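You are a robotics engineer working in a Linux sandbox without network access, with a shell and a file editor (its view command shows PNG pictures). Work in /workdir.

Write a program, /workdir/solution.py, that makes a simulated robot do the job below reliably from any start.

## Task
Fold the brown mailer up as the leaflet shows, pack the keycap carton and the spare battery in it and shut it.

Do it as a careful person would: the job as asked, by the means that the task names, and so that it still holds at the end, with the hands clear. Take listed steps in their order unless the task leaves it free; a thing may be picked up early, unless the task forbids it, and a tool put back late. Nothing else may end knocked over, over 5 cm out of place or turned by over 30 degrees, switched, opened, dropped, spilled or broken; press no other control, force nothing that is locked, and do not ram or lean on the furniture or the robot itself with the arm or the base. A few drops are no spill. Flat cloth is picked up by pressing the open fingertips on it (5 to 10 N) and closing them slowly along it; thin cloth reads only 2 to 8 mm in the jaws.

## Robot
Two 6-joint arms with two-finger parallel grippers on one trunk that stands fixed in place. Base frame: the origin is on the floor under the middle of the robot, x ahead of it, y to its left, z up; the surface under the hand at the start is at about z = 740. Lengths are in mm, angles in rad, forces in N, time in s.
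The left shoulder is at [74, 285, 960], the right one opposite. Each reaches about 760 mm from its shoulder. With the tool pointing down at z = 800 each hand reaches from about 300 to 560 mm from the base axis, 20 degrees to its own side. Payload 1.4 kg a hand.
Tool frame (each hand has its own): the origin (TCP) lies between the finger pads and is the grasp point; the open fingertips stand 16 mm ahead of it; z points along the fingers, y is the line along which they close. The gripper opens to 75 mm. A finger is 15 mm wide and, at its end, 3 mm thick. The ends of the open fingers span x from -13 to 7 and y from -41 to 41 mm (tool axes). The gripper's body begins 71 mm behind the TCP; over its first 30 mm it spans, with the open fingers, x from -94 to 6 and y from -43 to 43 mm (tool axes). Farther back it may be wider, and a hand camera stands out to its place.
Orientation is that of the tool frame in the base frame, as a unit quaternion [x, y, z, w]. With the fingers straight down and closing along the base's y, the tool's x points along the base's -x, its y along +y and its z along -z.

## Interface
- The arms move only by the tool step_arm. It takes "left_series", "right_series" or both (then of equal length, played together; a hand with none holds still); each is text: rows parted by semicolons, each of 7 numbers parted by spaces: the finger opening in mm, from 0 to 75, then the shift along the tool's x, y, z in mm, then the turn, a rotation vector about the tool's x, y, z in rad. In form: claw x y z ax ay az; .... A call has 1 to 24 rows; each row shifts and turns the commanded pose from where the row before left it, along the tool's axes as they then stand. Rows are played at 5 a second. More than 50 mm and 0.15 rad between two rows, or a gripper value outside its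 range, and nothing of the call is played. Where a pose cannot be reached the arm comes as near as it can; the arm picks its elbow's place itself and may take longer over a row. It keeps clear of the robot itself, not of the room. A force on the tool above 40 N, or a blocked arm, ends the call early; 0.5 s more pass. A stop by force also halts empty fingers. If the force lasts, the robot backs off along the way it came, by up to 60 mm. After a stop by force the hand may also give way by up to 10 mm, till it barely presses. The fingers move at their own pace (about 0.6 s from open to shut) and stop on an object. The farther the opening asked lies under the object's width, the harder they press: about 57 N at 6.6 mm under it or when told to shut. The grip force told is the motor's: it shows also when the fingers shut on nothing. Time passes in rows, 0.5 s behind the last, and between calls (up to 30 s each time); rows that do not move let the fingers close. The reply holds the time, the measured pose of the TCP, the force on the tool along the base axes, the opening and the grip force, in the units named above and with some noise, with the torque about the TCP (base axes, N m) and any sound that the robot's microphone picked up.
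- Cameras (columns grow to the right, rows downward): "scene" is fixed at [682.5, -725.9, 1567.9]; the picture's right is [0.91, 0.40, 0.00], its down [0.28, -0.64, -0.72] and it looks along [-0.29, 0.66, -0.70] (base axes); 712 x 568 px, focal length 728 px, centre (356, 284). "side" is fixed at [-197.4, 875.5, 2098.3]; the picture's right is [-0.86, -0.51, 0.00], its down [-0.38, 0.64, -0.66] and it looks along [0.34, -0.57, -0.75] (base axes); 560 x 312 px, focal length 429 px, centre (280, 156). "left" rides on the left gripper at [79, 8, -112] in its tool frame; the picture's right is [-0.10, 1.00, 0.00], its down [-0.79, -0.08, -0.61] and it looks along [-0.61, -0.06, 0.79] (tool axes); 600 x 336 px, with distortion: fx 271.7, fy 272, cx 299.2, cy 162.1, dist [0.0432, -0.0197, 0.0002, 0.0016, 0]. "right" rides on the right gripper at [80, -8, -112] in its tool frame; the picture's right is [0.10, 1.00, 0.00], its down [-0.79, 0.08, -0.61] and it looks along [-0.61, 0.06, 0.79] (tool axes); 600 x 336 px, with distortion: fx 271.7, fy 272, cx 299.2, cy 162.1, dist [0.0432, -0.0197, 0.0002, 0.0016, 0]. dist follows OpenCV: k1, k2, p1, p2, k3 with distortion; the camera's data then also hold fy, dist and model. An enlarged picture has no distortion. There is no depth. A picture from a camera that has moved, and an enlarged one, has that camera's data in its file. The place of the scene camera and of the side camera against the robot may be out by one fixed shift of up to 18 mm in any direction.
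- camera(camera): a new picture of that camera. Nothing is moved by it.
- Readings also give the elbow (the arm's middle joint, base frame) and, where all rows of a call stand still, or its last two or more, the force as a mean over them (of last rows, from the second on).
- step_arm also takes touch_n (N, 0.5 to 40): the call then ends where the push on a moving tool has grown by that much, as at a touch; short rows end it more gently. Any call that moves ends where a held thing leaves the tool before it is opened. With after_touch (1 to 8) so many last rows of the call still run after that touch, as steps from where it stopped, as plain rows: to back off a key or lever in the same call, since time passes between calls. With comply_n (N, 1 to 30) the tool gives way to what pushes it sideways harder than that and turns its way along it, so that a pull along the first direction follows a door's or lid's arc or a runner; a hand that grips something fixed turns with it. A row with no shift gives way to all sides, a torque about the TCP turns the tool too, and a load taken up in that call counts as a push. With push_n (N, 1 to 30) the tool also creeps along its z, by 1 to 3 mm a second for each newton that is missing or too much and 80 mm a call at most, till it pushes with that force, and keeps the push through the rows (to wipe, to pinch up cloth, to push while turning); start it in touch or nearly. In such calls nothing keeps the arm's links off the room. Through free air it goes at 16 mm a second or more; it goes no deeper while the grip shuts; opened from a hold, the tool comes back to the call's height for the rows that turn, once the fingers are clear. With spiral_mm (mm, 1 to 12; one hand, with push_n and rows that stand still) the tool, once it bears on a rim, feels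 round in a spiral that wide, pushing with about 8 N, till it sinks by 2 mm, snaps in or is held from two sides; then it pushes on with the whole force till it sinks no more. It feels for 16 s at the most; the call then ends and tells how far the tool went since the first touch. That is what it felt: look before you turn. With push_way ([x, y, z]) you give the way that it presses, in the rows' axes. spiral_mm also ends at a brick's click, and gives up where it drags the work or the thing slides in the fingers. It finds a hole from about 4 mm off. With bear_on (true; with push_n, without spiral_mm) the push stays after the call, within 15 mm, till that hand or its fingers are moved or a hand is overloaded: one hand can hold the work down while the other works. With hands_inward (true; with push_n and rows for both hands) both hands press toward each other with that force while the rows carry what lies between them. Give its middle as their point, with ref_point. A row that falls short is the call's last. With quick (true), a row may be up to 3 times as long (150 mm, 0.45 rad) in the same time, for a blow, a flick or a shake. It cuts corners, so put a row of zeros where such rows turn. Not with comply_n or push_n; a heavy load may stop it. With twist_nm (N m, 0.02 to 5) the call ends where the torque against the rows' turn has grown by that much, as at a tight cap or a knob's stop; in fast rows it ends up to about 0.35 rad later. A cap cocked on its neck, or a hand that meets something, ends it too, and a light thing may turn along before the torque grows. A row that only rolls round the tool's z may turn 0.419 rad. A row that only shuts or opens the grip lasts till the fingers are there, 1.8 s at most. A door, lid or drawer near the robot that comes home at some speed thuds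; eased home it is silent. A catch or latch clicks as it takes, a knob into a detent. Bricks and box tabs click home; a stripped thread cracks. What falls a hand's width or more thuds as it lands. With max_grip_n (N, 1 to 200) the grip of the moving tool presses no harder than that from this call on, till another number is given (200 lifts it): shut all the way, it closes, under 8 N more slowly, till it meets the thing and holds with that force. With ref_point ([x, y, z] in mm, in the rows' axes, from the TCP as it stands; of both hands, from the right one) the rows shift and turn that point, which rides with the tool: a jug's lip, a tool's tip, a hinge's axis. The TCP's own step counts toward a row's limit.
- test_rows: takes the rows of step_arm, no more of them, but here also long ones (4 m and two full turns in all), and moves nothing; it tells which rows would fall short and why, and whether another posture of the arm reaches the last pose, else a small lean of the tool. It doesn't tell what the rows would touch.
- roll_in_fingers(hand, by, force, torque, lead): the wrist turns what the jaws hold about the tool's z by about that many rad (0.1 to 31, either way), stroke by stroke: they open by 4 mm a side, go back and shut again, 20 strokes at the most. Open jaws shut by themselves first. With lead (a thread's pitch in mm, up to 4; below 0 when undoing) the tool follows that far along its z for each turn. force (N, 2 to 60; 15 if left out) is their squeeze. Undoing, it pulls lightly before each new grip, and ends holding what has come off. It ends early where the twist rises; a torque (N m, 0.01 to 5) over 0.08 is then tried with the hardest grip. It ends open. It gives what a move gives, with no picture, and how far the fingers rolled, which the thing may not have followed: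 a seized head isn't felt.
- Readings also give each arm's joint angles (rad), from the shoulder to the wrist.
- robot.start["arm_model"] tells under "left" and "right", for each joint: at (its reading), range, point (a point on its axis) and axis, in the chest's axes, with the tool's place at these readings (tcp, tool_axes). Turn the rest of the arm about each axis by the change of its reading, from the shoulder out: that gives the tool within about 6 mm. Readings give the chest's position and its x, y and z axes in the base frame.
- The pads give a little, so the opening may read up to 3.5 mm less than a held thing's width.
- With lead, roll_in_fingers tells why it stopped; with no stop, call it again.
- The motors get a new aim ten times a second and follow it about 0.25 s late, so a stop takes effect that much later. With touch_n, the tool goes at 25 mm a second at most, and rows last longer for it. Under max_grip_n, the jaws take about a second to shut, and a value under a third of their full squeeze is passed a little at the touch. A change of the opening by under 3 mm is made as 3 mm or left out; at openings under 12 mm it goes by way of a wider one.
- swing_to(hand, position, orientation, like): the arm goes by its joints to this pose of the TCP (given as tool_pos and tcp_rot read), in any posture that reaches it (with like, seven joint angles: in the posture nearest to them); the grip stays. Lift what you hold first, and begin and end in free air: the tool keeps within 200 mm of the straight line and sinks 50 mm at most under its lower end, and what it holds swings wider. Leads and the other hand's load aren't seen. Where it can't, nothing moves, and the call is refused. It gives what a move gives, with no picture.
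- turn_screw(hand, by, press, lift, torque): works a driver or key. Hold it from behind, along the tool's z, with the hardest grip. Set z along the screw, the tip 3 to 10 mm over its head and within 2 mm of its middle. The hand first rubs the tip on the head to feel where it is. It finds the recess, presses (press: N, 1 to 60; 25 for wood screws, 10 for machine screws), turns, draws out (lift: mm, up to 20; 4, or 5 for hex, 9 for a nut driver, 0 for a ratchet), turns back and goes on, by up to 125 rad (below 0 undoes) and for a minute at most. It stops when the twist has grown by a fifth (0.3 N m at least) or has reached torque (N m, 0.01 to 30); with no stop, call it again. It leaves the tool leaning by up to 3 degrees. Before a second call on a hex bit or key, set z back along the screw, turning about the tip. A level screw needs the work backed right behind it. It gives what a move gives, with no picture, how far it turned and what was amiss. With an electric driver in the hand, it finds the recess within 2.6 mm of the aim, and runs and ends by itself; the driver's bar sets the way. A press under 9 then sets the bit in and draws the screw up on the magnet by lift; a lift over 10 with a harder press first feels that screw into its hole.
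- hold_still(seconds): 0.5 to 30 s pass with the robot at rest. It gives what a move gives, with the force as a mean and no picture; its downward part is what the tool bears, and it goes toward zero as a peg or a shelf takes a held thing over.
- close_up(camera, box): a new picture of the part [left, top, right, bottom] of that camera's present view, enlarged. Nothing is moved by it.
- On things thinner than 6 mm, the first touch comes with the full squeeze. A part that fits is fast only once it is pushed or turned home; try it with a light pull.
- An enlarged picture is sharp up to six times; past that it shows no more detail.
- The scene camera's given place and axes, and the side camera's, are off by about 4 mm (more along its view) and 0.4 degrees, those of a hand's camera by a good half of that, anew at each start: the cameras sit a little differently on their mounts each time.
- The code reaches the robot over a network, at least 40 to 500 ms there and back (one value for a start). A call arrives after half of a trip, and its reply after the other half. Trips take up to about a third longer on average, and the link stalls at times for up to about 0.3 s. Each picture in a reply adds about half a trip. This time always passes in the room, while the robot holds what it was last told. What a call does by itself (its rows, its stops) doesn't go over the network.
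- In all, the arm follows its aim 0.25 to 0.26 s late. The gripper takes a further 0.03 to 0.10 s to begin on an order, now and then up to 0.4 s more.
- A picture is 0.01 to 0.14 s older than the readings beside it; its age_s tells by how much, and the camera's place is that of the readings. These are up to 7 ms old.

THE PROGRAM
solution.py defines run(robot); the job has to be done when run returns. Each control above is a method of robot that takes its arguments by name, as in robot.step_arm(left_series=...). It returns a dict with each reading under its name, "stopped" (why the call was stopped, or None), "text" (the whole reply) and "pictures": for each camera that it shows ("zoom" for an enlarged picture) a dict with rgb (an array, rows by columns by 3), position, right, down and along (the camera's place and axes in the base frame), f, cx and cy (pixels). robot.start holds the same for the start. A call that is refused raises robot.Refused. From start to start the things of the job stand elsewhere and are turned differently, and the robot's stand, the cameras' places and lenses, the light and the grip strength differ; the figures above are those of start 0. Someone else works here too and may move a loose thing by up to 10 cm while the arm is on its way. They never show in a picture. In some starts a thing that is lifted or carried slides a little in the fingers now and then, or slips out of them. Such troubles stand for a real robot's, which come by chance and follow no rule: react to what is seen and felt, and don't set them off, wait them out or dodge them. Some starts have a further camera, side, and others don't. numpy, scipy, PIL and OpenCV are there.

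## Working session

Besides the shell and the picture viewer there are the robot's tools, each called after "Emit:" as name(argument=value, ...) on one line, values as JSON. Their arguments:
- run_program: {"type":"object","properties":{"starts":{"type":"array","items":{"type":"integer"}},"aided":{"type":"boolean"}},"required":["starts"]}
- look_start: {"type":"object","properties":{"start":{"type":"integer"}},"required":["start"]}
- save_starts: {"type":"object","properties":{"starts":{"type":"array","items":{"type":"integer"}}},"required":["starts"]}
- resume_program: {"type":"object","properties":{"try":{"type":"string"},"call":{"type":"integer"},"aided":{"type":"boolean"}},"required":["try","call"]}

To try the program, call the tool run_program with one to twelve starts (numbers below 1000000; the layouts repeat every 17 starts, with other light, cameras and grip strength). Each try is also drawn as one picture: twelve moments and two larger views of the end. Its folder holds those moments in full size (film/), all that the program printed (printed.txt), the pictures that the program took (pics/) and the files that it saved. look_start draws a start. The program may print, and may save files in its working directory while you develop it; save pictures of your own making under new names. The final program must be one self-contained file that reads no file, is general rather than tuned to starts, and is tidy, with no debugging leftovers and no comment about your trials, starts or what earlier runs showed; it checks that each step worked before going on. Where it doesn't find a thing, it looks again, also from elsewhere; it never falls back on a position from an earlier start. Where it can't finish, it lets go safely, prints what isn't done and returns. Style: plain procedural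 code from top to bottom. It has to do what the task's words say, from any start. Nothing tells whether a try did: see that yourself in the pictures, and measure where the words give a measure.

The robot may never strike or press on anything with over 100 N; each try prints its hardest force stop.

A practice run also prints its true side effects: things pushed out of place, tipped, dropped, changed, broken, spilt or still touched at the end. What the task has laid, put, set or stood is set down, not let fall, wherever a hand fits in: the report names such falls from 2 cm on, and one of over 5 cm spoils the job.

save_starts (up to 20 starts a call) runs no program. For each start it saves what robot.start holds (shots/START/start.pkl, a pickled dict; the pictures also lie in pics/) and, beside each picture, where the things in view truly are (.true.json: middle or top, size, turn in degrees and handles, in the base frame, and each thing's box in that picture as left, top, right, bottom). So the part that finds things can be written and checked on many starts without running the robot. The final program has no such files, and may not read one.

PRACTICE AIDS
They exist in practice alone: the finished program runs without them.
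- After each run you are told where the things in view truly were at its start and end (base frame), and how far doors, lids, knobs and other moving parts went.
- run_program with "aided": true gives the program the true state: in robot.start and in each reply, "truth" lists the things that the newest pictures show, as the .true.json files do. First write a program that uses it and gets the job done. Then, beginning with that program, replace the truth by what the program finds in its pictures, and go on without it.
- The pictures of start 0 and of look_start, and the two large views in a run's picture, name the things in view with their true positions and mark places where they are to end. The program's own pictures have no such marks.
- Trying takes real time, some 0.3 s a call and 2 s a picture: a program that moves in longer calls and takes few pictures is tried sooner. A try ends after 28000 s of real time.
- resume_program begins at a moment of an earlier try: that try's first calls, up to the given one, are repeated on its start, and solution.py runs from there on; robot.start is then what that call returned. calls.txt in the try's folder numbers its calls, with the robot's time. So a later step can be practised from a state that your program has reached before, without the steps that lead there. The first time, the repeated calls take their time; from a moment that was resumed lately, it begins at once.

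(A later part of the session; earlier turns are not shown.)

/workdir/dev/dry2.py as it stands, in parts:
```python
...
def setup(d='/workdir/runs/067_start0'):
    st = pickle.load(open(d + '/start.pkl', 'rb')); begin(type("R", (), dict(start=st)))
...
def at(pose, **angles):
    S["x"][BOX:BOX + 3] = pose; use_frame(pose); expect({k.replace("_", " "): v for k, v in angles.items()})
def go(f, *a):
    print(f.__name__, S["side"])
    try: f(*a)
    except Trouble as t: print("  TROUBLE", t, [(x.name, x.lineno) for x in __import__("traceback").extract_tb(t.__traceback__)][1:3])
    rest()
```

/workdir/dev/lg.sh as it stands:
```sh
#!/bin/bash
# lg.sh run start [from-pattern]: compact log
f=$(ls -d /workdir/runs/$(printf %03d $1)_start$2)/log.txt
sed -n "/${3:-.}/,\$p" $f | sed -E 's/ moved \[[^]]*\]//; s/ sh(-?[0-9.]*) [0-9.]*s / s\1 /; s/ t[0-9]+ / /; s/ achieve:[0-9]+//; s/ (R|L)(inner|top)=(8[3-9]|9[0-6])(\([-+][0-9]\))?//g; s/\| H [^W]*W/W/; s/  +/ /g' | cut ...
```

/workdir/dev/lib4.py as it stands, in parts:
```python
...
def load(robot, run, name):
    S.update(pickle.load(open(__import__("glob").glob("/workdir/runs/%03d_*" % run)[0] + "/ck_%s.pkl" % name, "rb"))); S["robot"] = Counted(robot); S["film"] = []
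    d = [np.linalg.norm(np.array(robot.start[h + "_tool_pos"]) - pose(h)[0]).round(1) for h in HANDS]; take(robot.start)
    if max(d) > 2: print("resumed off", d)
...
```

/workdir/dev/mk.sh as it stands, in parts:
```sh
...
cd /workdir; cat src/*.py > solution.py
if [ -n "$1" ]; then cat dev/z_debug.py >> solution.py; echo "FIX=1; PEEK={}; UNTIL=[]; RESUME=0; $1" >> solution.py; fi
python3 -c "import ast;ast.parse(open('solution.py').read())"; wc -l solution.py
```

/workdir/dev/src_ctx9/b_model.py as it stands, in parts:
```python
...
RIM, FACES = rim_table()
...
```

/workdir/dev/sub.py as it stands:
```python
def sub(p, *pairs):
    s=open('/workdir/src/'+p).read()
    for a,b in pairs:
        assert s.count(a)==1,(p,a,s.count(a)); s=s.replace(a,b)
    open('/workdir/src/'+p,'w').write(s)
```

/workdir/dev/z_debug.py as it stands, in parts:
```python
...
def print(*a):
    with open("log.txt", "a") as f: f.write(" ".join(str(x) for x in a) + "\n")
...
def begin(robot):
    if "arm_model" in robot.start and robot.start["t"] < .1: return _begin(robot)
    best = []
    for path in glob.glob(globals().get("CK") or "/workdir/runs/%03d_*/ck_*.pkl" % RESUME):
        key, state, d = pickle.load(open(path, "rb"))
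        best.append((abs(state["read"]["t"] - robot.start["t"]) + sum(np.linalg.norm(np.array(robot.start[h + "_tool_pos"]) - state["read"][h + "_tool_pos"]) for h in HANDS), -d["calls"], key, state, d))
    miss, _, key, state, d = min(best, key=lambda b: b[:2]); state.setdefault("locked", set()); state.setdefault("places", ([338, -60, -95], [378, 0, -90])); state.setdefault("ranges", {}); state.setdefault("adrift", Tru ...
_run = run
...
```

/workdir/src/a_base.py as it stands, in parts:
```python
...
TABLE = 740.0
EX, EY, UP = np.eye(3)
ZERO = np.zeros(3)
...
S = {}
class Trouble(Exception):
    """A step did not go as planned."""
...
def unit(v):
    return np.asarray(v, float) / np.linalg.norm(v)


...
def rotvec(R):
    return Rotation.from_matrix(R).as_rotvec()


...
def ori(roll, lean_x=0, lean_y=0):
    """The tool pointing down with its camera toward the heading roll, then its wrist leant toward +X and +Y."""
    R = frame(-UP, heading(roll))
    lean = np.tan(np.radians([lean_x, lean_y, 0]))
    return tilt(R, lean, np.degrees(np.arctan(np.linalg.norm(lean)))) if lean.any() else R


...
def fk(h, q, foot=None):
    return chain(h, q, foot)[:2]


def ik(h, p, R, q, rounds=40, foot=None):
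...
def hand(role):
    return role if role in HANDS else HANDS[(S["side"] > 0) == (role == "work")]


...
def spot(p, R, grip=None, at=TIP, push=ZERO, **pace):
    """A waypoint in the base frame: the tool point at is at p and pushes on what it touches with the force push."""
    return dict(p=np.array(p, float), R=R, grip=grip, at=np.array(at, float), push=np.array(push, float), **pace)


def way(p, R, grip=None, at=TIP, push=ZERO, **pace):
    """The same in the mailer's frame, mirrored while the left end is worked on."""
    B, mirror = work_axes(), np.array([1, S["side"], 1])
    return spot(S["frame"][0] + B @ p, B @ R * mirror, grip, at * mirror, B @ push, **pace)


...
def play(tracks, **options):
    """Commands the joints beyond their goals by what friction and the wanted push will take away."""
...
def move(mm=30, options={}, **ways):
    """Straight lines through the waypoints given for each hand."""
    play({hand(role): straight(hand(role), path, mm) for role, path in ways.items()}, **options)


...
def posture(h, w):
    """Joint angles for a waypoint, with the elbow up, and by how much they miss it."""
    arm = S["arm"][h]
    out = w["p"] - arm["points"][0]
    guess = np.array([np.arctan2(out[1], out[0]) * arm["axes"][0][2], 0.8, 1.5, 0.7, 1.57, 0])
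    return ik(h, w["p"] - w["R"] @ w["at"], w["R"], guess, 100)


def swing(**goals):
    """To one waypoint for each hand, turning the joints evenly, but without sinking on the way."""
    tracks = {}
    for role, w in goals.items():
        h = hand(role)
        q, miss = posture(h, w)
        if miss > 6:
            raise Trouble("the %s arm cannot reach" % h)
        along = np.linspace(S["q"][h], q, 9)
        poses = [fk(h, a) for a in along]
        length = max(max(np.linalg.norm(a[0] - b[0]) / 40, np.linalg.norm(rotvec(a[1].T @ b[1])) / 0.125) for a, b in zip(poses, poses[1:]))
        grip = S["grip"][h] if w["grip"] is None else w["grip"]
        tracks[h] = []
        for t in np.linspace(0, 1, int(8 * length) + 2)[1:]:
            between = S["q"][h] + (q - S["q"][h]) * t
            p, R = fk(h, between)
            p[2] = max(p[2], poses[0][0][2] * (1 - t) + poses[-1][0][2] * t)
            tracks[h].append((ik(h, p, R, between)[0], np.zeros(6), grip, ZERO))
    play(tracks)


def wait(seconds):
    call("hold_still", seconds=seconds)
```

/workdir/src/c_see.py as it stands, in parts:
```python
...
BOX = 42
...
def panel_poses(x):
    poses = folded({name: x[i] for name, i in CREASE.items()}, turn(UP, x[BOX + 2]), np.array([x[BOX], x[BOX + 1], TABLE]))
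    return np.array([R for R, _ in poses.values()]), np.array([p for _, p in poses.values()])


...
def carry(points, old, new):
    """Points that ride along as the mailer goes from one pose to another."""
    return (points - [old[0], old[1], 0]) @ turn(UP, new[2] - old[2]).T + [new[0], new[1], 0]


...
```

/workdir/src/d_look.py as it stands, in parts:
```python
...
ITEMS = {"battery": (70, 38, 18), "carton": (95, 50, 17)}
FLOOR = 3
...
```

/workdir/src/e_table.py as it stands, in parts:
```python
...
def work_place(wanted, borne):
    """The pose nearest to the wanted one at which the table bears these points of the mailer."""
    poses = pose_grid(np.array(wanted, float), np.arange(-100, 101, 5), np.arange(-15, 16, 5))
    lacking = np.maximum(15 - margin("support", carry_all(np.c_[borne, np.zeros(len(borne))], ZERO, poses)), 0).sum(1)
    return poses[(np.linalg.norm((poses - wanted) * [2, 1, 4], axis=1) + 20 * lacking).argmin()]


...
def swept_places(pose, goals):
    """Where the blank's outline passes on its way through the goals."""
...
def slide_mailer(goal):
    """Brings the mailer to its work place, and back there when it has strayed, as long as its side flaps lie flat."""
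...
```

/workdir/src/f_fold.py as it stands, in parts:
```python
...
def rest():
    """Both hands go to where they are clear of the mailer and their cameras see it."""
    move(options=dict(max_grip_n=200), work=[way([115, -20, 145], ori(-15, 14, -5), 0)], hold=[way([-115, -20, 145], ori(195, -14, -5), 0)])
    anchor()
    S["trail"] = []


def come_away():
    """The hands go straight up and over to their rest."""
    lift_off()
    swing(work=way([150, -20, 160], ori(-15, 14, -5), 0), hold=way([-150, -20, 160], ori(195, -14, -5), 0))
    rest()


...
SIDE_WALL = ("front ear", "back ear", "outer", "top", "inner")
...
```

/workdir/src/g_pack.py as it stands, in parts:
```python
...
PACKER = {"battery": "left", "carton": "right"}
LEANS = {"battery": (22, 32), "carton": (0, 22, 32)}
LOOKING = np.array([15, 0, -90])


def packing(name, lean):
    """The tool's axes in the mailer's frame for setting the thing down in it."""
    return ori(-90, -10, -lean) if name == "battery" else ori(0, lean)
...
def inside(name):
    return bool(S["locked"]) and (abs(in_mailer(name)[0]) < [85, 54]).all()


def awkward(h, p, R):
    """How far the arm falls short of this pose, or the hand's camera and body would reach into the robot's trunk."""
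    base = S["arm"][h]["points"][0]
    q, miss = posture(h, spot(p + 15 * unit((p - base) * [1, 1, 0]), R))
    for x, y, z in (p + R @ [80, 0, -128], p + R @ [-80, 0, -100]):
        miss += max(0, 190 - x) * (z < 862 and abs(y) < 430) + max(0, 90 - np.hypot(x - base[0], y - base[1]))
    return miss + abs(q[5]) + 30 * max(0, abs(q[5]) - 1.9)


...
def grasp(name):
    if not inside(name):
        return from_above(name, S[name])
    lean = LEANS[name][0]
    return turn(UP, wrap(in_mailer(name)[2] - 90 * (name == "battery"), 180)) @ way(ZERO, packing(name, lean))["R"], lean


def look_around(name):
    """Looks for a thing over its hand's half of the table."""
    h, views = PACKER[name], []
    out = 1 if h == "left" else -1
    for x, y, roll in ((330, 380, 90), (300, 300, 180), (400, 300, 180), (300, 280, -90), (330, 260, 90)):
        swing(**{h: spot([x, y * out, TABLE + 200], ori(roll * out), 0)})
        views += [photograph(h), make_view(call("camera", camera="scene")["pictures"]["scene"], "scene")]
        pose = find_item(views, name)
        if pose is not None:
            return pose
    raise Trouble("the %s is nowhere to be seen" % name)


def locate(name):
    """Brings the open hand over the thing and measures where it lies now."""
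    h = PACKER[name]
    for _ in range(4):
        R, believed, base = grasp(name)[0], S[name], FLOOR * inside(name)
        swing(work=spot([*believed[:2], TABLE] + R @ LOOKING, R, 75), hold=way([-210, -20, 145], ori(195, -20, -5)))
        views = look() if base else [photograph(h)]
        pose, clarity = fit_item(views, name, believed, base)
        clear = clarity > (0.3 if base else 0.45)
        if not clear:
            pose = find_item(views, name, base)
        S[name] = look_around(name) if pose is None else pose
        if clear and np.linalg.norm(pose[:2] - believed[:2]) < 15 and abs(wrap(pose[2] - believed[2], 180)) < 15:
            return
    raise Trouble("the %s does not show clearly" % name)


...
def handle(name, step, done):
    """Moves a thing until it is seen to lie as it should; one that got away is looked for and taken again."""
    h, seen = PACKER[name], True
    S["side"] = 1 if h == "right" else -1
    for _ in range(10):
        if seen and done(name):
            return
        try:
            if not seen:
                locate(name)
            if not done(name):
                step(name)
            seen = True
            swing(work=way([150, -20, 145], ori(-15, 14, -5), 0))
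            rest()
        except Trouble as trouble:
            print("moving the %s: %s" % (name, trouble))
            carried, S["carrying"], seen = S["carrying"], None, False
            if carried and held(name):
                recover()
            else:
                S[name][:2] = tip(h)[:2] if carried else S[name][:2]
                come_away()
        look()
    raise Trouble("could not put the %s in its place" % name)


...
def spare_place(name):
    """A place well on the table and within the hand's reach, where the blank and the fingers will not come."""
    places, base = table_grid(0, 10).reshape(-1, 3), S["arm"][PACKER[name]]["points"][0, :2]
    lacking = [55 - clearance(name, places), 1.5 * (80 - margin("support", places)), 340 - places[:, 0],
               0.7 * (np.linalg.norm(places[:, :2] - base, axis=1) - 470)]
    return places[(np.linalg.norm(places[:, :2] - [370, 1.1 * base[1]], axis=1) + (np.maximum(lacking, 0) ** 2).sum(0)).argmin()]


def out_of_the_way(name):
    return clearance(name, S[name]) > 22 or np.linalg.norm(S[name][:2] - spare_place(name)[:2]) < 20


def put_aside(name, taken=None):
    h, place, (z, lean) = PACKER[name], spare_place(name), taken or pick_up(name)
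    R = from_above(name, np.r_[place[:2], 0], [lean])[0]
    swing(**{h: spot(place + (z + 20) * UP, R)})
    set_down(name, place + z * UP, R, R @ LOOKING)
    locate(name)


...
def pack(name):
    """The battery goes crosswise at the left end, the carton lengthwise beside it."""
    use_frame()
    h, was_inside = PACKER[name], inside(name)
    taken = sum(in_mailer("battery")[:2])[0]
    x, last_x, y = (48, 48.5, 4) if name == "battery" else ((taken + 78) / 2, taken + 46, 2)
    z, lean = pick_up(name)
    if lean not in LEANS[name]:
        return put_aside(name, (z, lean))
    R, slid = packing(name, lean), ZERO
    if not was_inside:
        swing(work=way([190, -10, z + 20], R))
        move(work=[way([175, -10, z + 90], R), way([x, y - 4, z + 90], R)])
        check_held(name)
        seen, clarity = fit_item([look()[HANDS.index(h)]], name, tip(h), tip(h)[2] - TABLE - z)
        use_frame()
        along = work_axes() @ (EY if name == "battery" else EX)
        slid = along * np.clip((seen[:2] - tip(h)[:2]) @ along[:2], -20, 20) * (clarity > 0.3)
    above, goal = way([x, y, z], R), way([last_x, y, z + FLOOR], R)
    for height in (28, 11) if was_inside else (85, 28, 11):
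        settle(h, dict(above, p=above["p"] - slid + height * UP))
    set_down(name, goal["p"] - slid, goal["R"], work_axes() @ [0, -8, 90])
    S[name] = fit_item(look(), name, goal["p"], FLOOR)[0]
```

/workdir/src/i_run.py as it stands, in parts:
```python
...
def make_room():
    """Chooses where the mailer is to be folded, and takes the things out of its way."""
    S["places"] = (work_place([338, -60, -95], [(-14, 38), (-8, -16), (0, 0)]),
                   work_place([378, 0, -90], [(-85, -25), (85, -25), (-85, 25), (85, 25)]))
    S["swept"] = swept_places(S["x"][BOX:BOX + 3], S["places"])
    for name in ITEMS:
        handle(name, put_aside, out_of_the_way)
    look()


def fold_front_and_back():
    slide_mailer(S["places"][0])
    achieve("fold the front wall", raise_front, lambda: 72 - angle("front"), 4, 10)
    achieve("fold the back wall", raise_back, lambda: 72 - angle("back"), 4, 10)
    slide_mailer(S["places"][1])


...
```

```bash
cd /workdir; sed -n 74,102p src/c_see.py; sed -n 200,247p src/c_see.py; cat > dev/t24.py <<'E'
exec(open('/workdir/dev/dry2.py').read())
FREE=0
gap = lambda h: 2; held = lambda n: True; photograph = lambda c: None
def fit_item(v, n, p, b=0): return (np.array(p, float) if abs(p[2]) < 400 else np.r_[p[:2], 0 if n == "battery" else 90]), 1
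for n, pose in eval(sys.argv[1]):
    setup(); at([378,0,-90], front=90, back=90, lid=-20, **{s + k: 90 for s in ("left ", "right ") for k in SIDE_WALL}); rest(); S["locked"] = {1}; S["support"] = S["room"] = np.full((180, 300), 500.); S["swept"] = np.zeros((20,3)); b = carry(np.array([-48, 4, 0.]), ZERO, S["x"][BOX:BOX+3]); S["battery"] = np.r_[b[:2], 0]; S[n] = np.array(pose, float); S["side"] = 1 if n == "carton" else -1
    print(n, pose, "lean %.0f cam %.0f" % (grasp(n)[1], np.degrees(np.arctan2(*grasp(n)[0][1::-1,0]))), end=" "); go(pack, n)
E
python3 dev/t24.py '[("carton",(522,-302,30)),("battery",(503,192,74))]'
```

```text
def panel_poses(x):
    poses = folded({name: x[i] for name, i in CREASE.items()}, turn(UP, x[BOX + 2]), np.array([x[BOX], x[BOX + 1], TABLE]))
    return np.array([R for R, _ in poses.values()]), np.array([p for _, p in poses.values()])


def visible_edges(x, eye):
    """The cut edges and bent creases that can be seen from eye: their panels, points and directions."""
    Q, t = panel_poses(x)
    panel, crease = RIM[:, 0].astype(int), RIM[:, 5] > 0
    local_eye = np.einsum("pji,pj->pi", Q, eye - t) - 1.5 * UP
    flat, out = np.c_[RIM[:, 1:3], 0 * panel], np.c_[RIM[:, 3:5], 0 * panel]
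    sight = local_eye[panel] - flat
    near, facing = np.sign(sight[:, 2:]) * UP, (sight * out).sum(1)
    bend = np.radians(x[BOX + 2 + panel]) * crease
    outside = (sight[:, 2] < 0) | (facing * np.sin(bend) > sight[:, 2] * np.cos(bend))
    corner = out * np.sin(bend / 2)[:, None] - UP * np.cos(bend / 2)[:, None]
    groups = [(~crease, near), (~crease & (facing > 0), -near), ((bend > 0.7) & outside, corner)]
    index = np.concatenate([np.flatnonzero(use) for use, _ in groups])
    panel, flat = panel[index], flat[index] + 1.5 * (UP + np.vstack([off[use] for use, off in groups]))
    points = np.einsum("nij,nj->ni", Q[panel], flat) + t[panel]
    rays = (points - eye) @ Q
    share = -local_eye[:, 2:] / np.where(abs(rays[..., 2]) < 1e-6, 1e-6, rays[..., 2])
    hit = np.clip(local_eye[:, None, :2] + share[..., None] * rays[..., :2] + [230.5, 130.5], 0, [459, 419]).astype(int)
    before = (share > 0) & ((1 - share) * np.linalg.norm(points - eye, axis=1) > 4) & (abs(local_eye[:, 2:] + rays[..., 2]) > 1.6)
    seen = ~(before & (FACES[np.arange(len(Q))[:, None], hit[..., 1], hit[..., 0]] > 0)).any(0)
    seen &= ~np.array(["ear" in name and x[CREASE[name.split()[0] + " inner"]] > 70 for name in NAMES])[panel] & (points[:, 2] > TABLE - 0.5)
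    return panel[seen], points[seen], np.einsum("nij,nj->ni", Q[panel], cross(UP, out[index]))[seen]



def top_view(view, image, grid):
    uv, ok = project(view, grid)
    return sample(image, uv), ok


def table_grid(height, cell):
    x, y = np.meshgrid(np.arange(0, 900, cell), np.arange(-750, 750, cell), indexing="ij")
    return np.dstack([x, y, np.full(x.shape, TABLE + height)])


def outline_scores(view, yaws, cell=4):
    """How well the flat blank's outline fits this picture, for each yaw and each place of its middle on the table."""
    colour, ok = top_view(view, cv2.GaussianBlur(view["colour"], (0, 0), 1), table_grid(2, cell))
    card = cv2.GaussianBlur(colour @ np.float32([-0.5, 1, -0.5]), (0, 0), 1)
    slope = np.dstack([cv2.Sobel(card, -1, 0, 1), cv2.Sobel(card, -1, 1, 0)]) / 8
    slope *= (cv2.erode(ok.astype(np.uint8), np.ones((3, 3))) / (np.linalg.norm(slope, axis=2) + 0.03))[..., None]
    blank, scores = np.pad(FACES.max(0), ((160, 0), (60, 60))).astype(np.float32), []
    blank = cv2.resize(cv2.morphologyEx(blank, cv2.MORPH_CLOSE, np.ones((5, 5))), None, fx=1 / cell, fy=1 / cell, interpolation=cv2.INTER_AREA).T
    for yaw in yaws:
        turned = cv2.warpAffine(blank, cv2.getRotationMatrix2D((len(blank) // 2,) * 2, float(yaw), 1), blank.shape)
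        edges = [cv2.Sobel(turned, -1, 0, 1) / 8, cv2.Sobel(turned, -1, 1, 0) / 8]
        scores.append(sum(cv2.filter2D(slope[..., i], -1, edges[i], borderType=cv2.BORDER_CONSTANT) for i in (0, 1)))
    return np.array(scores)


def best_pose(scores, yaws, cell=4):
    k, i, j = np.unravel_index(scores.argmax(), scores.shape)
    return np.array([i * cell, j * cell - 750, yaws[k]], float)


def find_blank(views):
    """Searches the whole table for the flat blank, and notes where each picture alone would put it."""
    yaws = np.arange(-180, 180, 4)
    total = sum(np.array([cv2.dilate(layer, np.ones((9, 9))) for layer in outline_scores(view, yaws)]) for view in views)
    S["x"][BOX:BOX + 3] = best_pose(total, yaws)
    return total.max() / total[abs(wrap(yaws - S["x"][BOX + 2])) > 20].max()


def fit_blank(views):
    """Fits the flat blank's pose, and with it what is wrong in the joints' readings and the cameras' mounts."""
    pose, yaws = S["x"][BOX:BOX + 3], S["x"][BOX + 2] + np.arange(-10, 11, 2)
    nearby = np.linalg.norm(table_grid(0, 4)[..., :2] - pose[:2], axis=2) < 60
    for view in views:
        view["seen at"] = best_pose(outline_scores(aim_view(view, S["x"]), yaws) * nearby, yaws)
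    fit(views, np.r_[50, 50, 10, np.full(len(CREASE), 0.1)], (5, 4, 4, 4, 3, 3, 3, 2, 2, 1.5, 1.5, 1, 1, 1), learn=True)


carton (522, -302, 30) lean 0 cam -150 pack 1
  pack:1460 rows 9 r:rightwing 0@6
  set_down:1384 rows 3 r:tuck 6@2
  set_down:1389 rows 10 r:lid 6@4 r:tuck 6@0
battery (503, 192, 74) lean 22 cam -106 pack -1
  locate:1341 rows 22 l:leftwing -1@16 l:tuck -0@12 l:lid -0@14
  pick_up:1368 rows 2 l:lid 0@0 l:tuck 0@1
  settle:321 rows 5 l:leftwing -1@4 l:tuck -1@2 l:lid -0@0
  pick_up:1370 rows 4 l:lid -0@3 l:leftwing 0@0
  pick_up:1373 rows 7 l:lid -0@0 l:leftwing 1@0
  pick_up:1376 rows 3 l:lid -0@2 l:leftwing 0@2
  pack:1460 rows 11 l:leftwing -0@0 l:lid 1@0
  set_down:1389 rows 10 l:leftinner 3@4 l:lefttop 3@4
```

```bash
cd /workdir; python3 - <<'E'
exec(open('dev/sub.py').read())
s=open('src/a_base.py').read()
a=s.index("def swing(**goals):"); b=s.index("def wait(seconds):")
s=s[:a]+'''def arc(h, w, bulge=ZERO):
    """Rows to a waypoint that turn the joints evenly, but without sinking on the way; bulge bends the way aside."""
    q, miss = posture(h, w)
    if miss > 6:
        raise Trouble("the %s arm cannot reach" % h)
    poses = [fk(h, between) for between in np.linspace(S["q"][h], q, 9)]
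    length = max(max(np.linalg.norm(a[0] - b[0]) / 40, np.linalg.norm(rotvec(a[1].T @ b[1])) / 0.125) for a, b in zip(poses, poses[1:]))
    track, grip = [], S["grip"][h] if w["grip"] is None else w["grip"]
    for t in np.linspace(0, 1, int(8 * length + np.linalg.norm(bulge) / 12) + 2)[1:]:
        between = S["q"][h] + (q - S["q"][h]) * t
        p, R = fk(h, between)
        p[2] = max(p[2], poses[0][0][2] * (1 - t) + poses[-1][0][2] * t)
        track.append((ik(h, p + bulge * min(1, 4 * t, 4 - 4 * t), R, between)[0], np.zeros(6), grip, ZERO))
    return track


def swing(**goals):
    play({hand(role): arc(hand(role), w) for role, w in goals.items()})


'''+s[b:]
open('src/a_base.py','w').write(s)
sub('g_pack.py',
('''def awkward(h, p, R):
    """How far the arm falls short of this pose, or the hand's camera and body would reach into the robot's trunk."""
    base = S["arm"][h]["points"][0]
    q, miss = posture(h, spot(p + 15 * unit((p - base) * [1, 1, 0]), R))
    for x, y, z in (p + R @ [80, 0, -128], p + R @ [-80, 0, -100]):
        miss += max(0, 190 - x) * (z < 862 and abs(y) < 430) + max(0, 90 - np.hypot(x - base[0], y - base[1]))
    return miss + abs(q[5]) + 30 * max(0, abs(q[5]) - 1.9)
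''','''def crowding(h, postures):
    """For each of these joint angles, how deep the hand's balls reach into the mailer's standing parts or the robot's trunk."""
    (Q, t), (panels, rows, columns) = panel_poses(S["x"]), np.nonzero(FACES[:, ::8, ::8])
    card = np.einsum("nij,nj->ni", Q[panels], np.c_[8 * columns - 230, 8 * rows - 130, 0 * rows]) + t[panels]
    balls = np.array([p + BALLS[:, :3] @ R.T for p, R in (fk(h, q) for q in postures)])
    to_card = cKDTree(card[card[:, 2] > min(TABLE + 10, card[:, 2].max() - 1)]).query(balls)[0] + 100 * (card[:, 2].max() < TABLE + 10)
    to_trunk = np.linalg.norm(np.maximum(abs(balls) - [140, 410, 830], 0), axis=2)
    to_foot = np.linalg.norm(balls[..., :2] - S["arm"][h]["points"][0, :2], axis=2) - 45
    return np.maximum(BALLS[:, 3] - np.min([to_card, to_trunk, to_foot], axis=0), 0).max(1)


def go_round(h, w):
    """Swings a hand to a waypoint on the least bent way that keeps it clear of the mailer."""
    out, options = EY * (1 if h == "left" else -1), []
    for bulge in (ZERO, 50 * out, 100 * out, 150 * out, 80 * out - 60 * EX, 40 * EX + 80 * out):
        track = arc(h, w, bulge)
        options.append(((crowding(h, [row[0] for row in track]) ** 2).mean() + np.linalg.norm(bulge) / 50, track))
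    play({h: min(options, key=lambda option: option[0])[1]})


def awkward(h, p, R):
    """How far the arm falls short of this pose, or the hand would come too near to something."""
    q, miss = posture(h, spot(p + 15 * unit((p - S["arm"][h]["points"][0]) * [1, 1, 0]), R))
    return miss + crowding(h, [posture(h, spot(p, R))[0]])[0] + abs(q[5]) + 30 * max(0, abs(q[5]) - 1.9)
'''),
('''LOOKING = np.array([15, 0, -90])
''','''LOOKING = np.array([15, 0, -90])
# Balls that hold the hand with some room to spare: middle in the tool's axes, and radius.
BALLS = np.array([(0, -35, 0, 25), (0, 35, 0, 25), (-20, -35, -45, 40), (-20, 35, -45, 40), (-68, -20, -88, 52), (-68, 20, -88, 52),
                  (-12, -20, -88, 48), (-12, 20, -88, 48), (-44, 0, -160, 60), (35, 0, -122, 30), (85, 0, -122, 42)])
'''),
('''        swing(**{h: spot([x, y * out, TABLE + 200], ori(roll * out), 0)})''','''        go_round(h, spot([x, y * out, TABLE + 200], ori(roll * out), 0))'''),
('''    h = PACKER[name]
    for _ in range(4):
        R, believed, base = grasp(name)[0], S[name], FLOOR * inside(name)
        swing(work=spot([*believed[:2], TABLE] + R @ LOOKING, R, 75), hold=way([-210, -20, 145], ori(195, -20, -5)))
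''','''    h = PACKER[name]
    swing(hold=way([-210, -20, 145], ori(195, -20, -5)))
    for _ in range(4):
        R, believed, base = grasp(name)[0], S[name], FLOOR * inside(name)
        (move_to if base else go_round)(h, spot([*believed[:2], TABLE] + R @ LOOKING, R, 75))
'''),
('''            swing(work=way([150, -20, 145], ori(-15, 14, -5), 0))
''','''            go_round(h, way([150, -20, 145], ori(-15, 14, -5), 0))
'''),
('''    swing(**{h: spot(place + (z + 20) * UP, R)})''','''    go_round(h, spot(place + (z + 20) * UP, R))'''),
('''        swing(work=way([190, -10, z + 20], R))
        move(work=[way([175, -10, z + 90], R), way([x, y - 4, z + 90], R)])''','''        go_round(h, way([235, -10, z + 20], R))
        move(work=[way([185, -10, z + 20], R), way([170, -10, z + 90], R), way([x, y - 4, z + 90], R)])'''),
('''(move_to if base else go_round)(h, spot([*believed[:2], TABLE] + R @ LOOKING, R, 75))''','''go_round(h, spot([*believed[:2], TABLE] + R @ LOOKING, R, 75))'''))
E
cat > dev/t24.py <<'E'
exec(open('/workdir/dev/dry2.py').read())
FREE=0
gap = lambda h: 2; held = lambda n: True; photograph = lambda c: None
def fit_item(v, n, p, b=0): return (np.array(p, float) if abs(p[2]) < 400 else np.r_[p[:2], 0 if n == "battery" else 90]), 1
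_print = print
def print(*a, **k):
    if not any(w in str(a[0]) for w in ("set_down:1%d" % 0, "XX")) and not (str(a[0]).strip().startswith(("set_down", "settle")) and not S["carrying"] is 5 and np.linalg.norm(fk(PACKER[NAME], S["q"][PACKER[NAME]])[0][:2] - [378, 0]) < 70): _print(*a, **k)
for NAME, pose in eval(sys.argv[1]):
    n = NAME
    setup(); at([378,0,-90], front=90, back=90, lid=-20, **{s + k: 90 for s in ("left ", "right ") for k in SIDE_WALL}); rest(); S["locked"] = {1}; S["support"] = S["room"] = np.full((180, 300), 500.); S["swept"] = np.zeros((20,3)); b = carry(np.array([-48, 4, 0.]), ZERO, S["x"][BOX:BOX+3]); S["battery"] = np.r_[b[:2], 0]; S[n] = np.array(pose, float); S["side"] = 1 if n == "carton" else -1
    print(n, pose, "lean %.0f cam %.0f" % (grasp(n)[1], np.degrees(np.arctan2(*grasp(n)[0][1::-1,0]))))
    try: pack(n); go_round(PACKER[n], way([150, -20, 145], ori(-15, 14, -5), 0)); rest()
    except Trouble as t: print("  TROUBLE", t)
E
time python3 -W ignore dev/t24.py '[("carton",(522,-302,30)),("battery",(503,192,74)),("battery",(529,231,74)),("battery",(370,330,0)),("carton",(370,-330,0)),("carton",(440,-260,90)),("carton",(440,-260,45)),("carton",(370,-230,0)),("battery",(440,260,120)),("battery",(370,230,60)),("battery",(256,243,22)),("battery",(177,440,56)),("carton",(546,-409,48))]'
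```

```text
carton (522, -302, 30) lean 0 cam -150
battery (503, 192, 74) lean 22 cam 74
battery (529, 231, 74) lean 22 cam 74
battery (370, 330, 0) lean 22 cam 180
  locate:1361 rows 11 x171
carton (370, -330, 0) lean 0 cam 180
carton (440, -260, 90) lean 0 cam -90
carton (440, -260, 45) lean 0 cam -135
carton (370, -230, 0) lean 0 cam 180
battery (440, 260, 120) lean 22 cam 120
battery (370, 230, 60) lean 22 cam -120
battery (256, 243, 22) lean 0 cam -158
  settle:321 rows 5 x150
  pick_up:1390 rows 4 x150
  pick_up:1393 rows 7 x150
  pick_up:1396 rows 3 x150
  put_aside:1458 rows 4 x179
  locate:1361 rows 4 x171
battery (177, 440, 56) lean -20 cam -124
  locate:1361 rows 19 x145
  pick_up:1388 rows 1 x141
  settle:321 rows 5 x141
  pick_up:1390 rows 4 x133
  pick_up:1393 rows 7 x133
  pick_up:1396 rows 3 x133
  put_aside:1458 rows 8 x156
  locate:1361 rows 6 x171
carton (546, -409, 48) lean 22 cam -132
real	0m24.023s
user	0m24.053s
sys	0m0.076s
```

```bash
cd /workdir; python3 - <<'E'
exec(open('dev/sub.py').read())
sub('g_pack.py',("abs(balls) - [140, 410, 830]","abs(balls) - [148, 405, 835]"))
sub('f_fold.py',('''    swing(work=way([150, -20, 160], ori(-15, 14, -5), 0), hold=way([-150, -20, 160], ori(195, -14, -5), 0))
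''','''    go_round(hand("work"), way([150, -20, 160], ori(-15, 14, -5), 0))
    go_round(hand("hold"), way([-150, -20, 160], ori(195, -14, -5), 0))
'''))
sub('i_run.py',('''    S["swept"] = swept_places(S["x"][BOX:BOX + 3], S["places"])
''','''    beside_wings = carry(np.array([(x, y, 0) for x in (-215, 215) for y in range(20, 161, 20)]), ZERO, S["places"][1])
    S["swept"] = np.vstack([swept_places(S["x"][BOX:BOX + 3], S["places"]), beside_wings])
'''))
E
W=190 dev/lg.sh 90 27 | head -50; cat dev/t20.py | cut -c1-250
```

```text
== survey #0 t0
 box [514.8 129.7 13.4] off [-5.2 0.7 0.4] joints [-0. -0.1 -0.3 0.1 -0.4 0.9] [ 0. -0.3 -0.1 -0.2 -1. -0.6] items [171.7 439.3 56. ] [554. -88. 154.]
== handle battery put_aside #27 t46
== handle carton put_aside #27 t46
 item0 #29 locate:1341 carton [552. -86. 154.] clar 0.88 err [-0.8 2.3 -0.4] z 8 tilt 0 
 item1 #43 locate:1341 carton [ 632. -210. -1.] clar 0.76 err [ 2.2 2.3 -1.4] z 8 tilt 0 
 look2 #48 handle:1413 s0.71 box [515 130 13] err [-0. 0.3 0. ] 
 look3 #51 make_room:1698 s0.70 box [515 130 13] err [-0. 0.3 0. ] 
== slide_mailer 17 #51 t81
 look4 #62 slide_mailer:977 s0.69 box [485 49 13] err [ 0.9 -0.3 -0.7] 
 look5 #72 slide_mailer:977 s0.67 box [464 -14 12] err [ 1.3 -0.8 -0. ] 
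 look6 #83 slide_mailer:977 s0.70 box [435 -25 -19] err [ 1.3 0.4 -0.3] 
 look7 #94 slide_mailer:977 s0.69 box [411 -11 -48] err [ 1. -0. -0.5] 
 #98 stopped in row 3 (left hand): the force on the tool passed its limit at 40 N (the readings are from after the stop); the commanded pose is now the measured one
sliding the mailer: stopped in row 3 (left hand): the force on the tool passed its limit at 40 N (the readings are from after the stop); the commanded pose is now the measured one
 anchored [-1. 1. -4.] [-1. 1. -0.] -> [ 3. -2. -0.] [ 0. 2. -0.]
 look8 #107 slide_mailer:977 s0.63 box [401 9 -62] err [ 1.1 -0.1 -0.6] 
 look9 #118 slide_mailer:977 s0.69 box [385 32 -76] err [ 0.5 -0.5 -0.6] 
 look10 #129 slide_mailer:977 s0.70 box [413 -3 -81] err [ 0.2 -0.3 -0.6] 
 look11 #140 slide_mailer:977 s0.71 box [415 -3 -82] err [ 1. 0.2 -0.6] 
 look12 #151 slide_mailer:977 s0.73 box [413 -4 -83] err [ 0.3 0.1 -0.2] 
 look13 #162 slide_mailer:977 s0.72 box [413 -6 -83] err [ 0.5 0.1 -0.7] 
 look14 #173 slide_mailer:977 s0.71 box [396 -7 -88] err [ 1.1 0.2 -0.4] 
 look15 #184 slide_mailer:977 s0.70 box [386 -6 -89] err [ 0.2 0.3 -0.7] 
== achieve fold the front wall R #184 t321
 look16 #195 slide_mailer:977 s0.74 box [369 -11 -96] err [ 0.4 0.4 -0.5] 
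 look17 #204 raise_front:1070 s0.34 box [370 -12 -94] err [-2.1 1.4 -1.9] front=54 W 64 -86 46 (-1.3 5.2 0.1) g62 lag 9 2 -3
 look18 #213 s0.70 box [373 -13 -93] err [ 0.7 1. -0.1] Lfe=-9 front=86 Rfe=-9(+7) 
== achieve fold the back wall R #213 t388
fold the back wall: the right arm cannot reach
 look19 #220 s0.73 box [373 -13 -93] err [ 1. -0.2 -0.1] Lbe=0 back=0 Rbe=0 front=72 Rfe=-9(+7) 
fold the back wall: the right arm cannot reach
 look20 #227 s0.66 box [373 -14 -93] err [ 1.1 -0.5 -0.1] Lbe=0 back=0 Rbe=0 front=71(+22) Rfe=-9(+7) 
fold the back wall: the right arm cannot reach
 look21 #234 s0.64 box [373 -14 -93] err [ 1.1 -0.6 -0.1] Lbe=0 back=0 Rbe=0 Lfe=-9(+3) front=71(+22) Rfe=-9(+6) 
fold the back wall: the right arm cannot reach
 look22 #241 s0.65 box [373 -14 -93] err [ 1.2 0.2 -0. ] Lbe=0 back=0 Rbe=0 Lfe=-9(+3) front=70(+23) Rfe=-9(+6) 
Stopped: could not fold the back wall. Not done: the front and back walls, the ears, the side walls, packing, shutting the lid.
 peek23 #246 end box [ 0 -1] +0 W 114 -22 144 (0.1 -0.1 0.4) g8 lag -0 -1 -1
done calls 246 real 659
import pickle, sys
exec(open('/workdir/dev/off3.py').read())
key, st, d = pickle.load(open(sys.argv[1], 'rb')); S.update(st); print(key, S["places"])
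im = np.dstack([np.clip(S["support"], 0, 255)] * 3).astype(np.uint8); im[S["support"] == 0] = (120, 0, 0)
im = cv2.resize(im, None, fx=4, fy=4, interpolation=0)
P = lambda p: (int((p[1] + 750) / 5 * 4), int(p[0] / 5 * 4))
for p in S["swept"]: cv2.circle(im, P(p), 1, (0, 200, 0), -1)
for n in ITEMS: cv2.circle(im, P(S[n]), 20, (0, 0, 255), 2)
for y in (300, -300): cv2.circle(im, P([60, y]), 400, (0, 255, 255), 1)
cv2.imwrite('/workdir/pics/v.png', im[::-1, ::-1])
```

View /workdir/runs/090_start27/film.png

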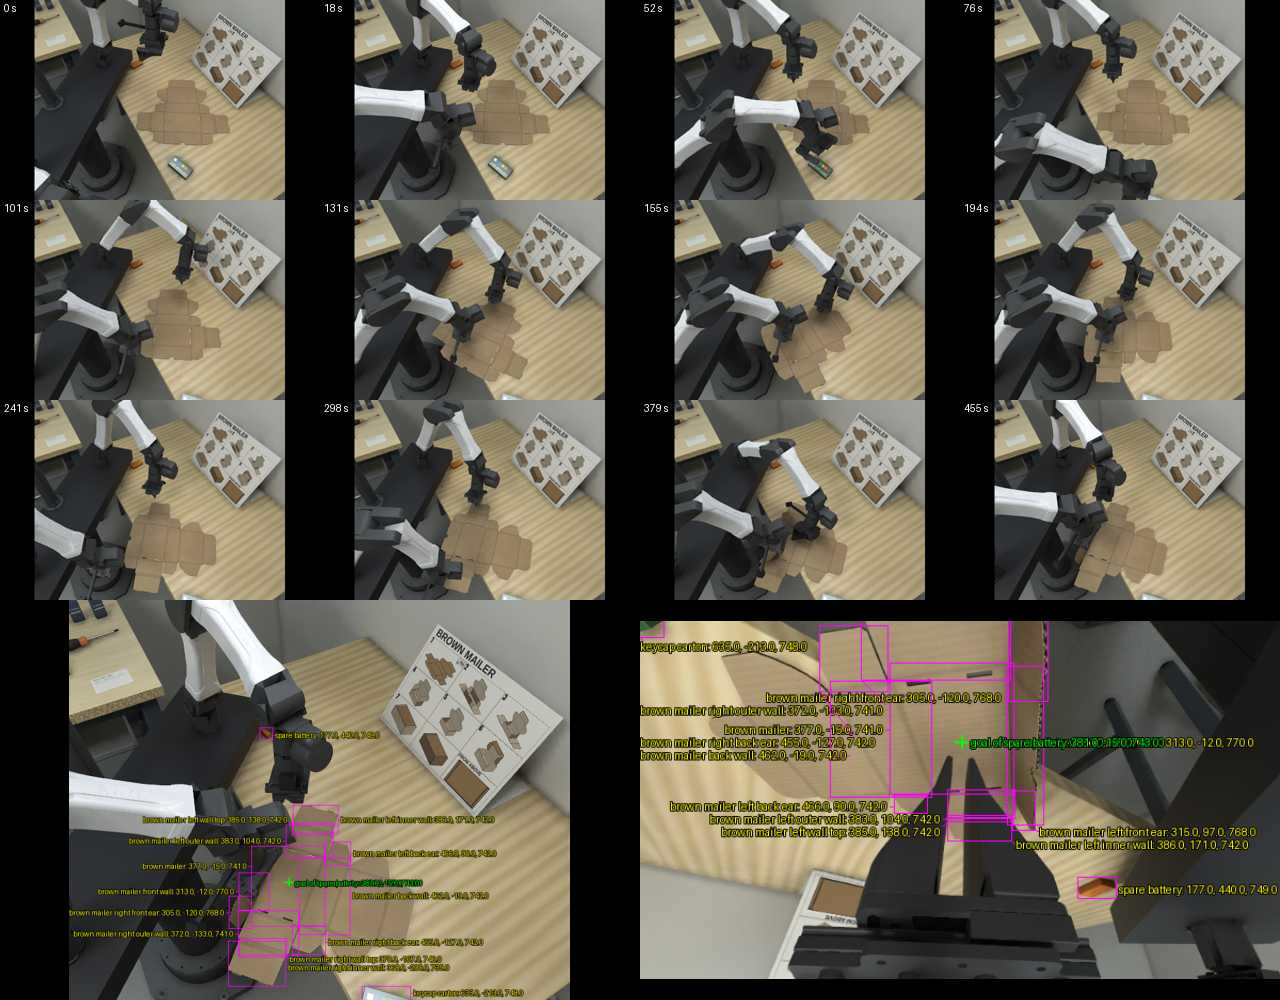

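```bash
cd /workdir; python3 - <<'E'
exec(open('dev/sub.py').read())
sub('e_table.py',('''    """The pose nearest to the wanted one at which the table bears these points of the mailer."""''','''    """How far from the wanted pose, and at which pose, the table bears these points of the mailer."""'''),
('''    return poses[(np.linalg.norm((poses - wanted) * [2, 1, 4], axis=1) + 20 * lacking).argmin()]''','''    cost = np.linalg.norm((poses - wanted) * [2, 1, 4], axis=1) + 20 * lacking
    return cost.min(), poses[cost.argmin()]'''))
sub('i_run.py',('''    S["places"] = (work_place([338, -60, -95], [(-14, 38), (-8, -16), (0, 0)]),
                   work_place([378, 0, -90], [(-85, -25), (85, -25), (-85, 25), (85, 25)]))
''','''    first = {side: work_place([338, -60 * side, -90 - 5 * side], [(-14 * side, 38), (-8 * side, -16), (0, 0)]) for side in (1, -1)}
    S["first side"] = min(first, key=lambda side: first[side][0] - 10 * side)
    S["places"] = first[S["first side"]][1], work_place([378, 0, -90], [(-85, -25), (85, -25), (-85, 25), (85, 25)])[1]
'''),
('''    slide_mailer(S["places"][0])
''','''    S["side"] = S["first side"]
    slide_mailer(S["places"][0])
'''))
s=open('dev/z_debug.py').read()
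s=s.replace('''state.setdefault("locked", set());''','''state.setdefault("locked", set()); state.setdefault("first side", 1);''')
open('dev/z_debug.py','w').write(s)
E
cat > dev/t25.py <<'E'
import pickle, sys, glob
exec(open('/workdir/dev/off3.py').read())
for f in sorted(glob.glob(sys.argv[1])):
    key, st, d = pickle.load(open(f, 'rb')); S.update(st)
    handle = look = lambda *a: 0
    make_room(); print(f.split('/')[-2], S["x"][BOX:BOX+3].round(), S["first side"], *S["places"], [(n, S[n].round(), out_of_the_way(n), spare_place(n)[:2]) for n in ITEMS])
E
python3 dev/t25.py 'runs/090_start*/ck_27.pkl' | sed 's/array//g; s/np.True_/T/g; s/np.False_/F/g'; python3 dev/t20.py runs/090_start27/ck_51.pkl
```

```text
slide_mailer  17 (array([373., -10., -95.]), array([393.,  70., -85.]))Traceback (most recent call last):
  File "/workdir/dev/t25.py", line 6, in <module>
    make_room(); print(f.split('/')[-2], S["x"][BOX:BOX+3].round(), S["first side"], *S["places"], [(n, S[n].round(), out_of_the_way(n), spare_place(n)[:2]) for n in ITEMS])
    ^^^^^^^^^
NameError: name 'make_room' is not defined
```

View /workdir/pics/v.png

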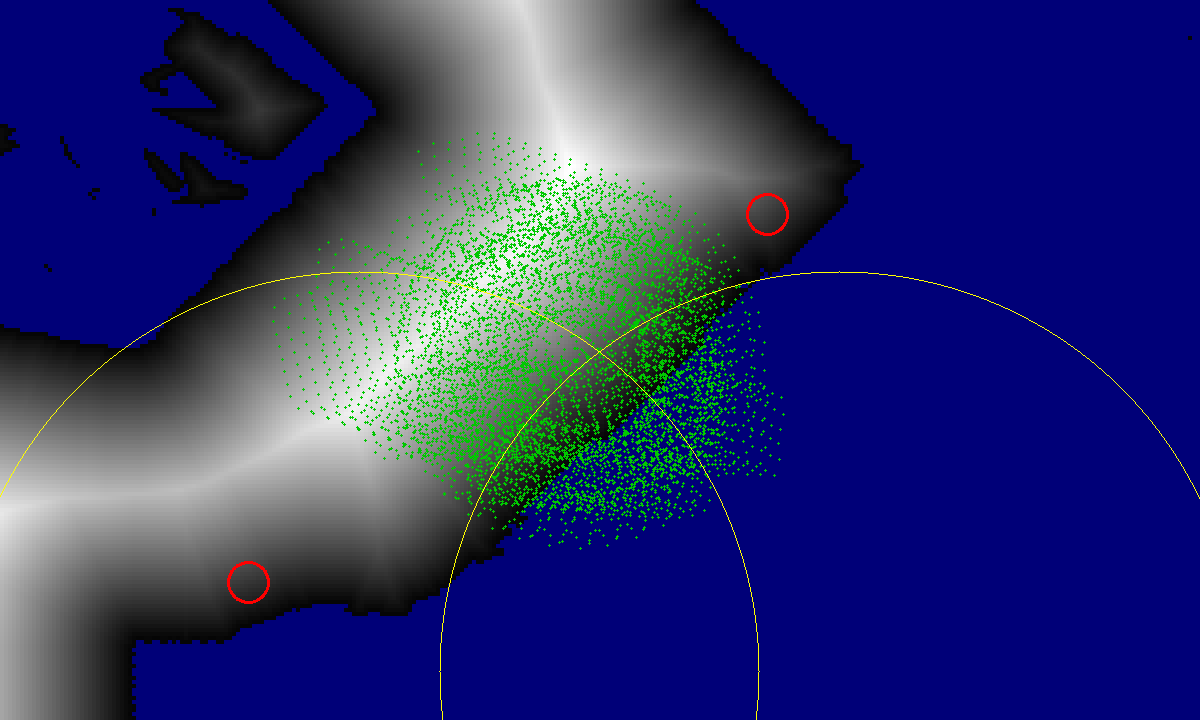

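```bash
cd /workdir; cat > dev/t25.py <<'E'
import pickle, sys, glob
exec("".join(open(f).read() for f in sorted(glob.glob('/workdir/src/*.py'))))
np.set_printoptions(precision=1, suppress=True, linewidth=200)
for f in sorted(glob.glob(sys.argv[1])):
    key, st, d = pickle.load(open(f, 'rb')); S.update(st)
    handle = look = lambda *a: 0
    make_room(); print(f.split('/')[-2], S["x"][BOX:BOX+3].round(), S["first side"], *S["places"], *[(n[0], S[n].round(), "TF"[not out_of_the_way(n)], spare_place(n)[:2]) for n in ITEMS])
E
python3 dev/t25.py 'runs/090_start*/ck_27.pkl' | sed 's/array//g; s/[().,]//g'; ls runs/*/ck_27.pkl | grep -v 090 | tr '\n' ' '
```

```text
090_start18 [ 412 -158 -156] 1 [338 -60 -95] [378   0 -90] 'b' [284 200  63] 'F' [370 330] 'c' [ 369 -472   36] 'T' [ 340 -480]
090_start20 [ 414 -113 -165] 1 [338 -60 -95] [378   0 -90] 'b' [281 125 151] 'F' [370 330] 'c' [ 295 -404   76] 'T' [ 340 -450]
090_start21 [ 441   51 -148] 1 [338 -60 -95] [378   0 -90] 'b' [318 323  55] 'T' [370 330] 'c' [ 392 -380   19] 'T' [ 370 -380]
090_start22 [481   6 118] 1 [338 -60 -95] [378   0 -90] 'b' [515 231  74] 'F' [370 330] 'c' [ 444 -424   82] 'T' [ 370 -390]
090_start23 [ 439  -74 -103] 1 [338 -60 -95] [378   0 -90] 'b' [376 226 119] 'F' [370 330] 'c' [ 519 -305   30] 'T' [ 370 -390]
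090_start25 [ 399   -7 -104] 1 [338 -60 -95] [378   0 -90] 'b' [384 334 108] 'T' [370 330] 'c' [ 391 -316   60] 'F' [ 370 -380]
090_start27 [515 130  13] -1 [338  60 -85] [393  70 -85] 'b' [172 439  56] 'T' [340 450] 'c' [554 -88 154] 'F' [ 620 -200]
090_start30 [410 -72 -77] 1 [338 -60 -95] [378   0 -90] 'b' [398 228 170] 'F' [370 330] 'c' [ 502 -421   16] 'T' [ 370 -390]
090_start31 [ 395 -141  -43] 1 [338 -60 -95] [378   0 -90] 'b' [357 289  20] 'T' [370 330] 'c' [ 487 -505   27] 'T' [ 370 -400]
090_start33 [354 -96 -49] 1 [338 -60 -95] [378   0 -90] 'b' [255 244  21] 'T' [370 330] 'c' [ 442 -433   23] 'T' [ 370 -400]
runs/033_start0/ck_27.pkl runs/037_start0/ck_27.pkl runs/039_start0/ck_27.pkl runs/046_start0/ck_27.pkl runs/068_start0/ck_27.pkl runs/068_start5/ck_27.pkl runs/069_start0/ck_27.pkl runs/069_start5/ck_27.pkl runs/082_start0/ck_27.pkl runs/082_start10/ck_27.pkl runs/082_start12/ck_27.pkl runs/082_start15/ck_27.pkl runs/082_start2/ck_27.pkl runs/082_start7/ck_27.pkl runs/085_start0/ck_27.pkl runs/085_start10/ck_27.pkl runs/085_start11/ck_27.pkl runs/085_start12/ck_27.pkl runs/085_start2/ck_27.pkl runs/085_start9/ck_27.pkl 
```

```bash
cd /workdir; cat runs/08[2-9]_*/log.txt runs/090_*/log.txt | grep " look[0-9]" | awk '{t=$4; sub(/:.*/,"",t); s=$5; sub(/sh/,"",s); print t, s}' | sort -k1,1 -k2,2g | awk '{n[$1]++; if(n[$1]<=9) l[$1]=l[$1]" "$2} END{for(k in n) print k, n[k], l[k]}'; grep -n "look()" src/*.py | cut -c1-150
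```

```text
locate 22  0.36 0.36 0.37 0.37 0.52 0.70 0.70 0.70 0.71
raise_front 26  -0.06 0.01 0.07 0.13 0.13 0.14 0.16 0.18 0.19
make_room 20  0.45 0.45 0.48 0.52 0.52 0.53 0.57 0.57 0.58
slide_mailer 141  -0.02 -0.00 0.02 0.04 0.04 0.07 0.08 0.12 0.15
raise_back 24  -0.60 0.24 0.29 0.30 0.34 0.34 0.34 0.34 0.39
lift_side_flap 34  0.34 0.36 0.41 0.42 0.45 0.45 0.46 0.46 0.51
late 3  -0.12 0.76 0.76
pack 87  -0.33 -0.32 -0.32 -0.24 -0.23 -0.22 -0.17 0.14 0.17
achieve 204  -0.19 -0.19 -0.14 -0.09 -0.07 -0.05 -0.05 -0.02 -0.01
handle 98  -0.32 -0.30 -0.26 -0.13 -0.13 -0.13 -0.13 -0.10 -0.08
lower_lid 144  -0.61 -0.61 0.56 0.58 0.59 0.60 0.61 0.63 0.64
src/d_look.py:94:def look():
src/e_table.py:107:        look()
src/g_pack.py:91:        views = look() if base else [photograph(h)]
src/g_pack.py:164:        look()
src/g_pack.py:212:        seen, clarity = fit_item([look()[HANDS.index(h)]], name, tip(h), tip(h)[2] - TABLE - z)
src/g_pack.py:220:    S[name] = fit_item(look(), name, goal["p"], FLOOR)[0]
src/i_run.py:63:        look()
src/i_run.py:77:    look()
```

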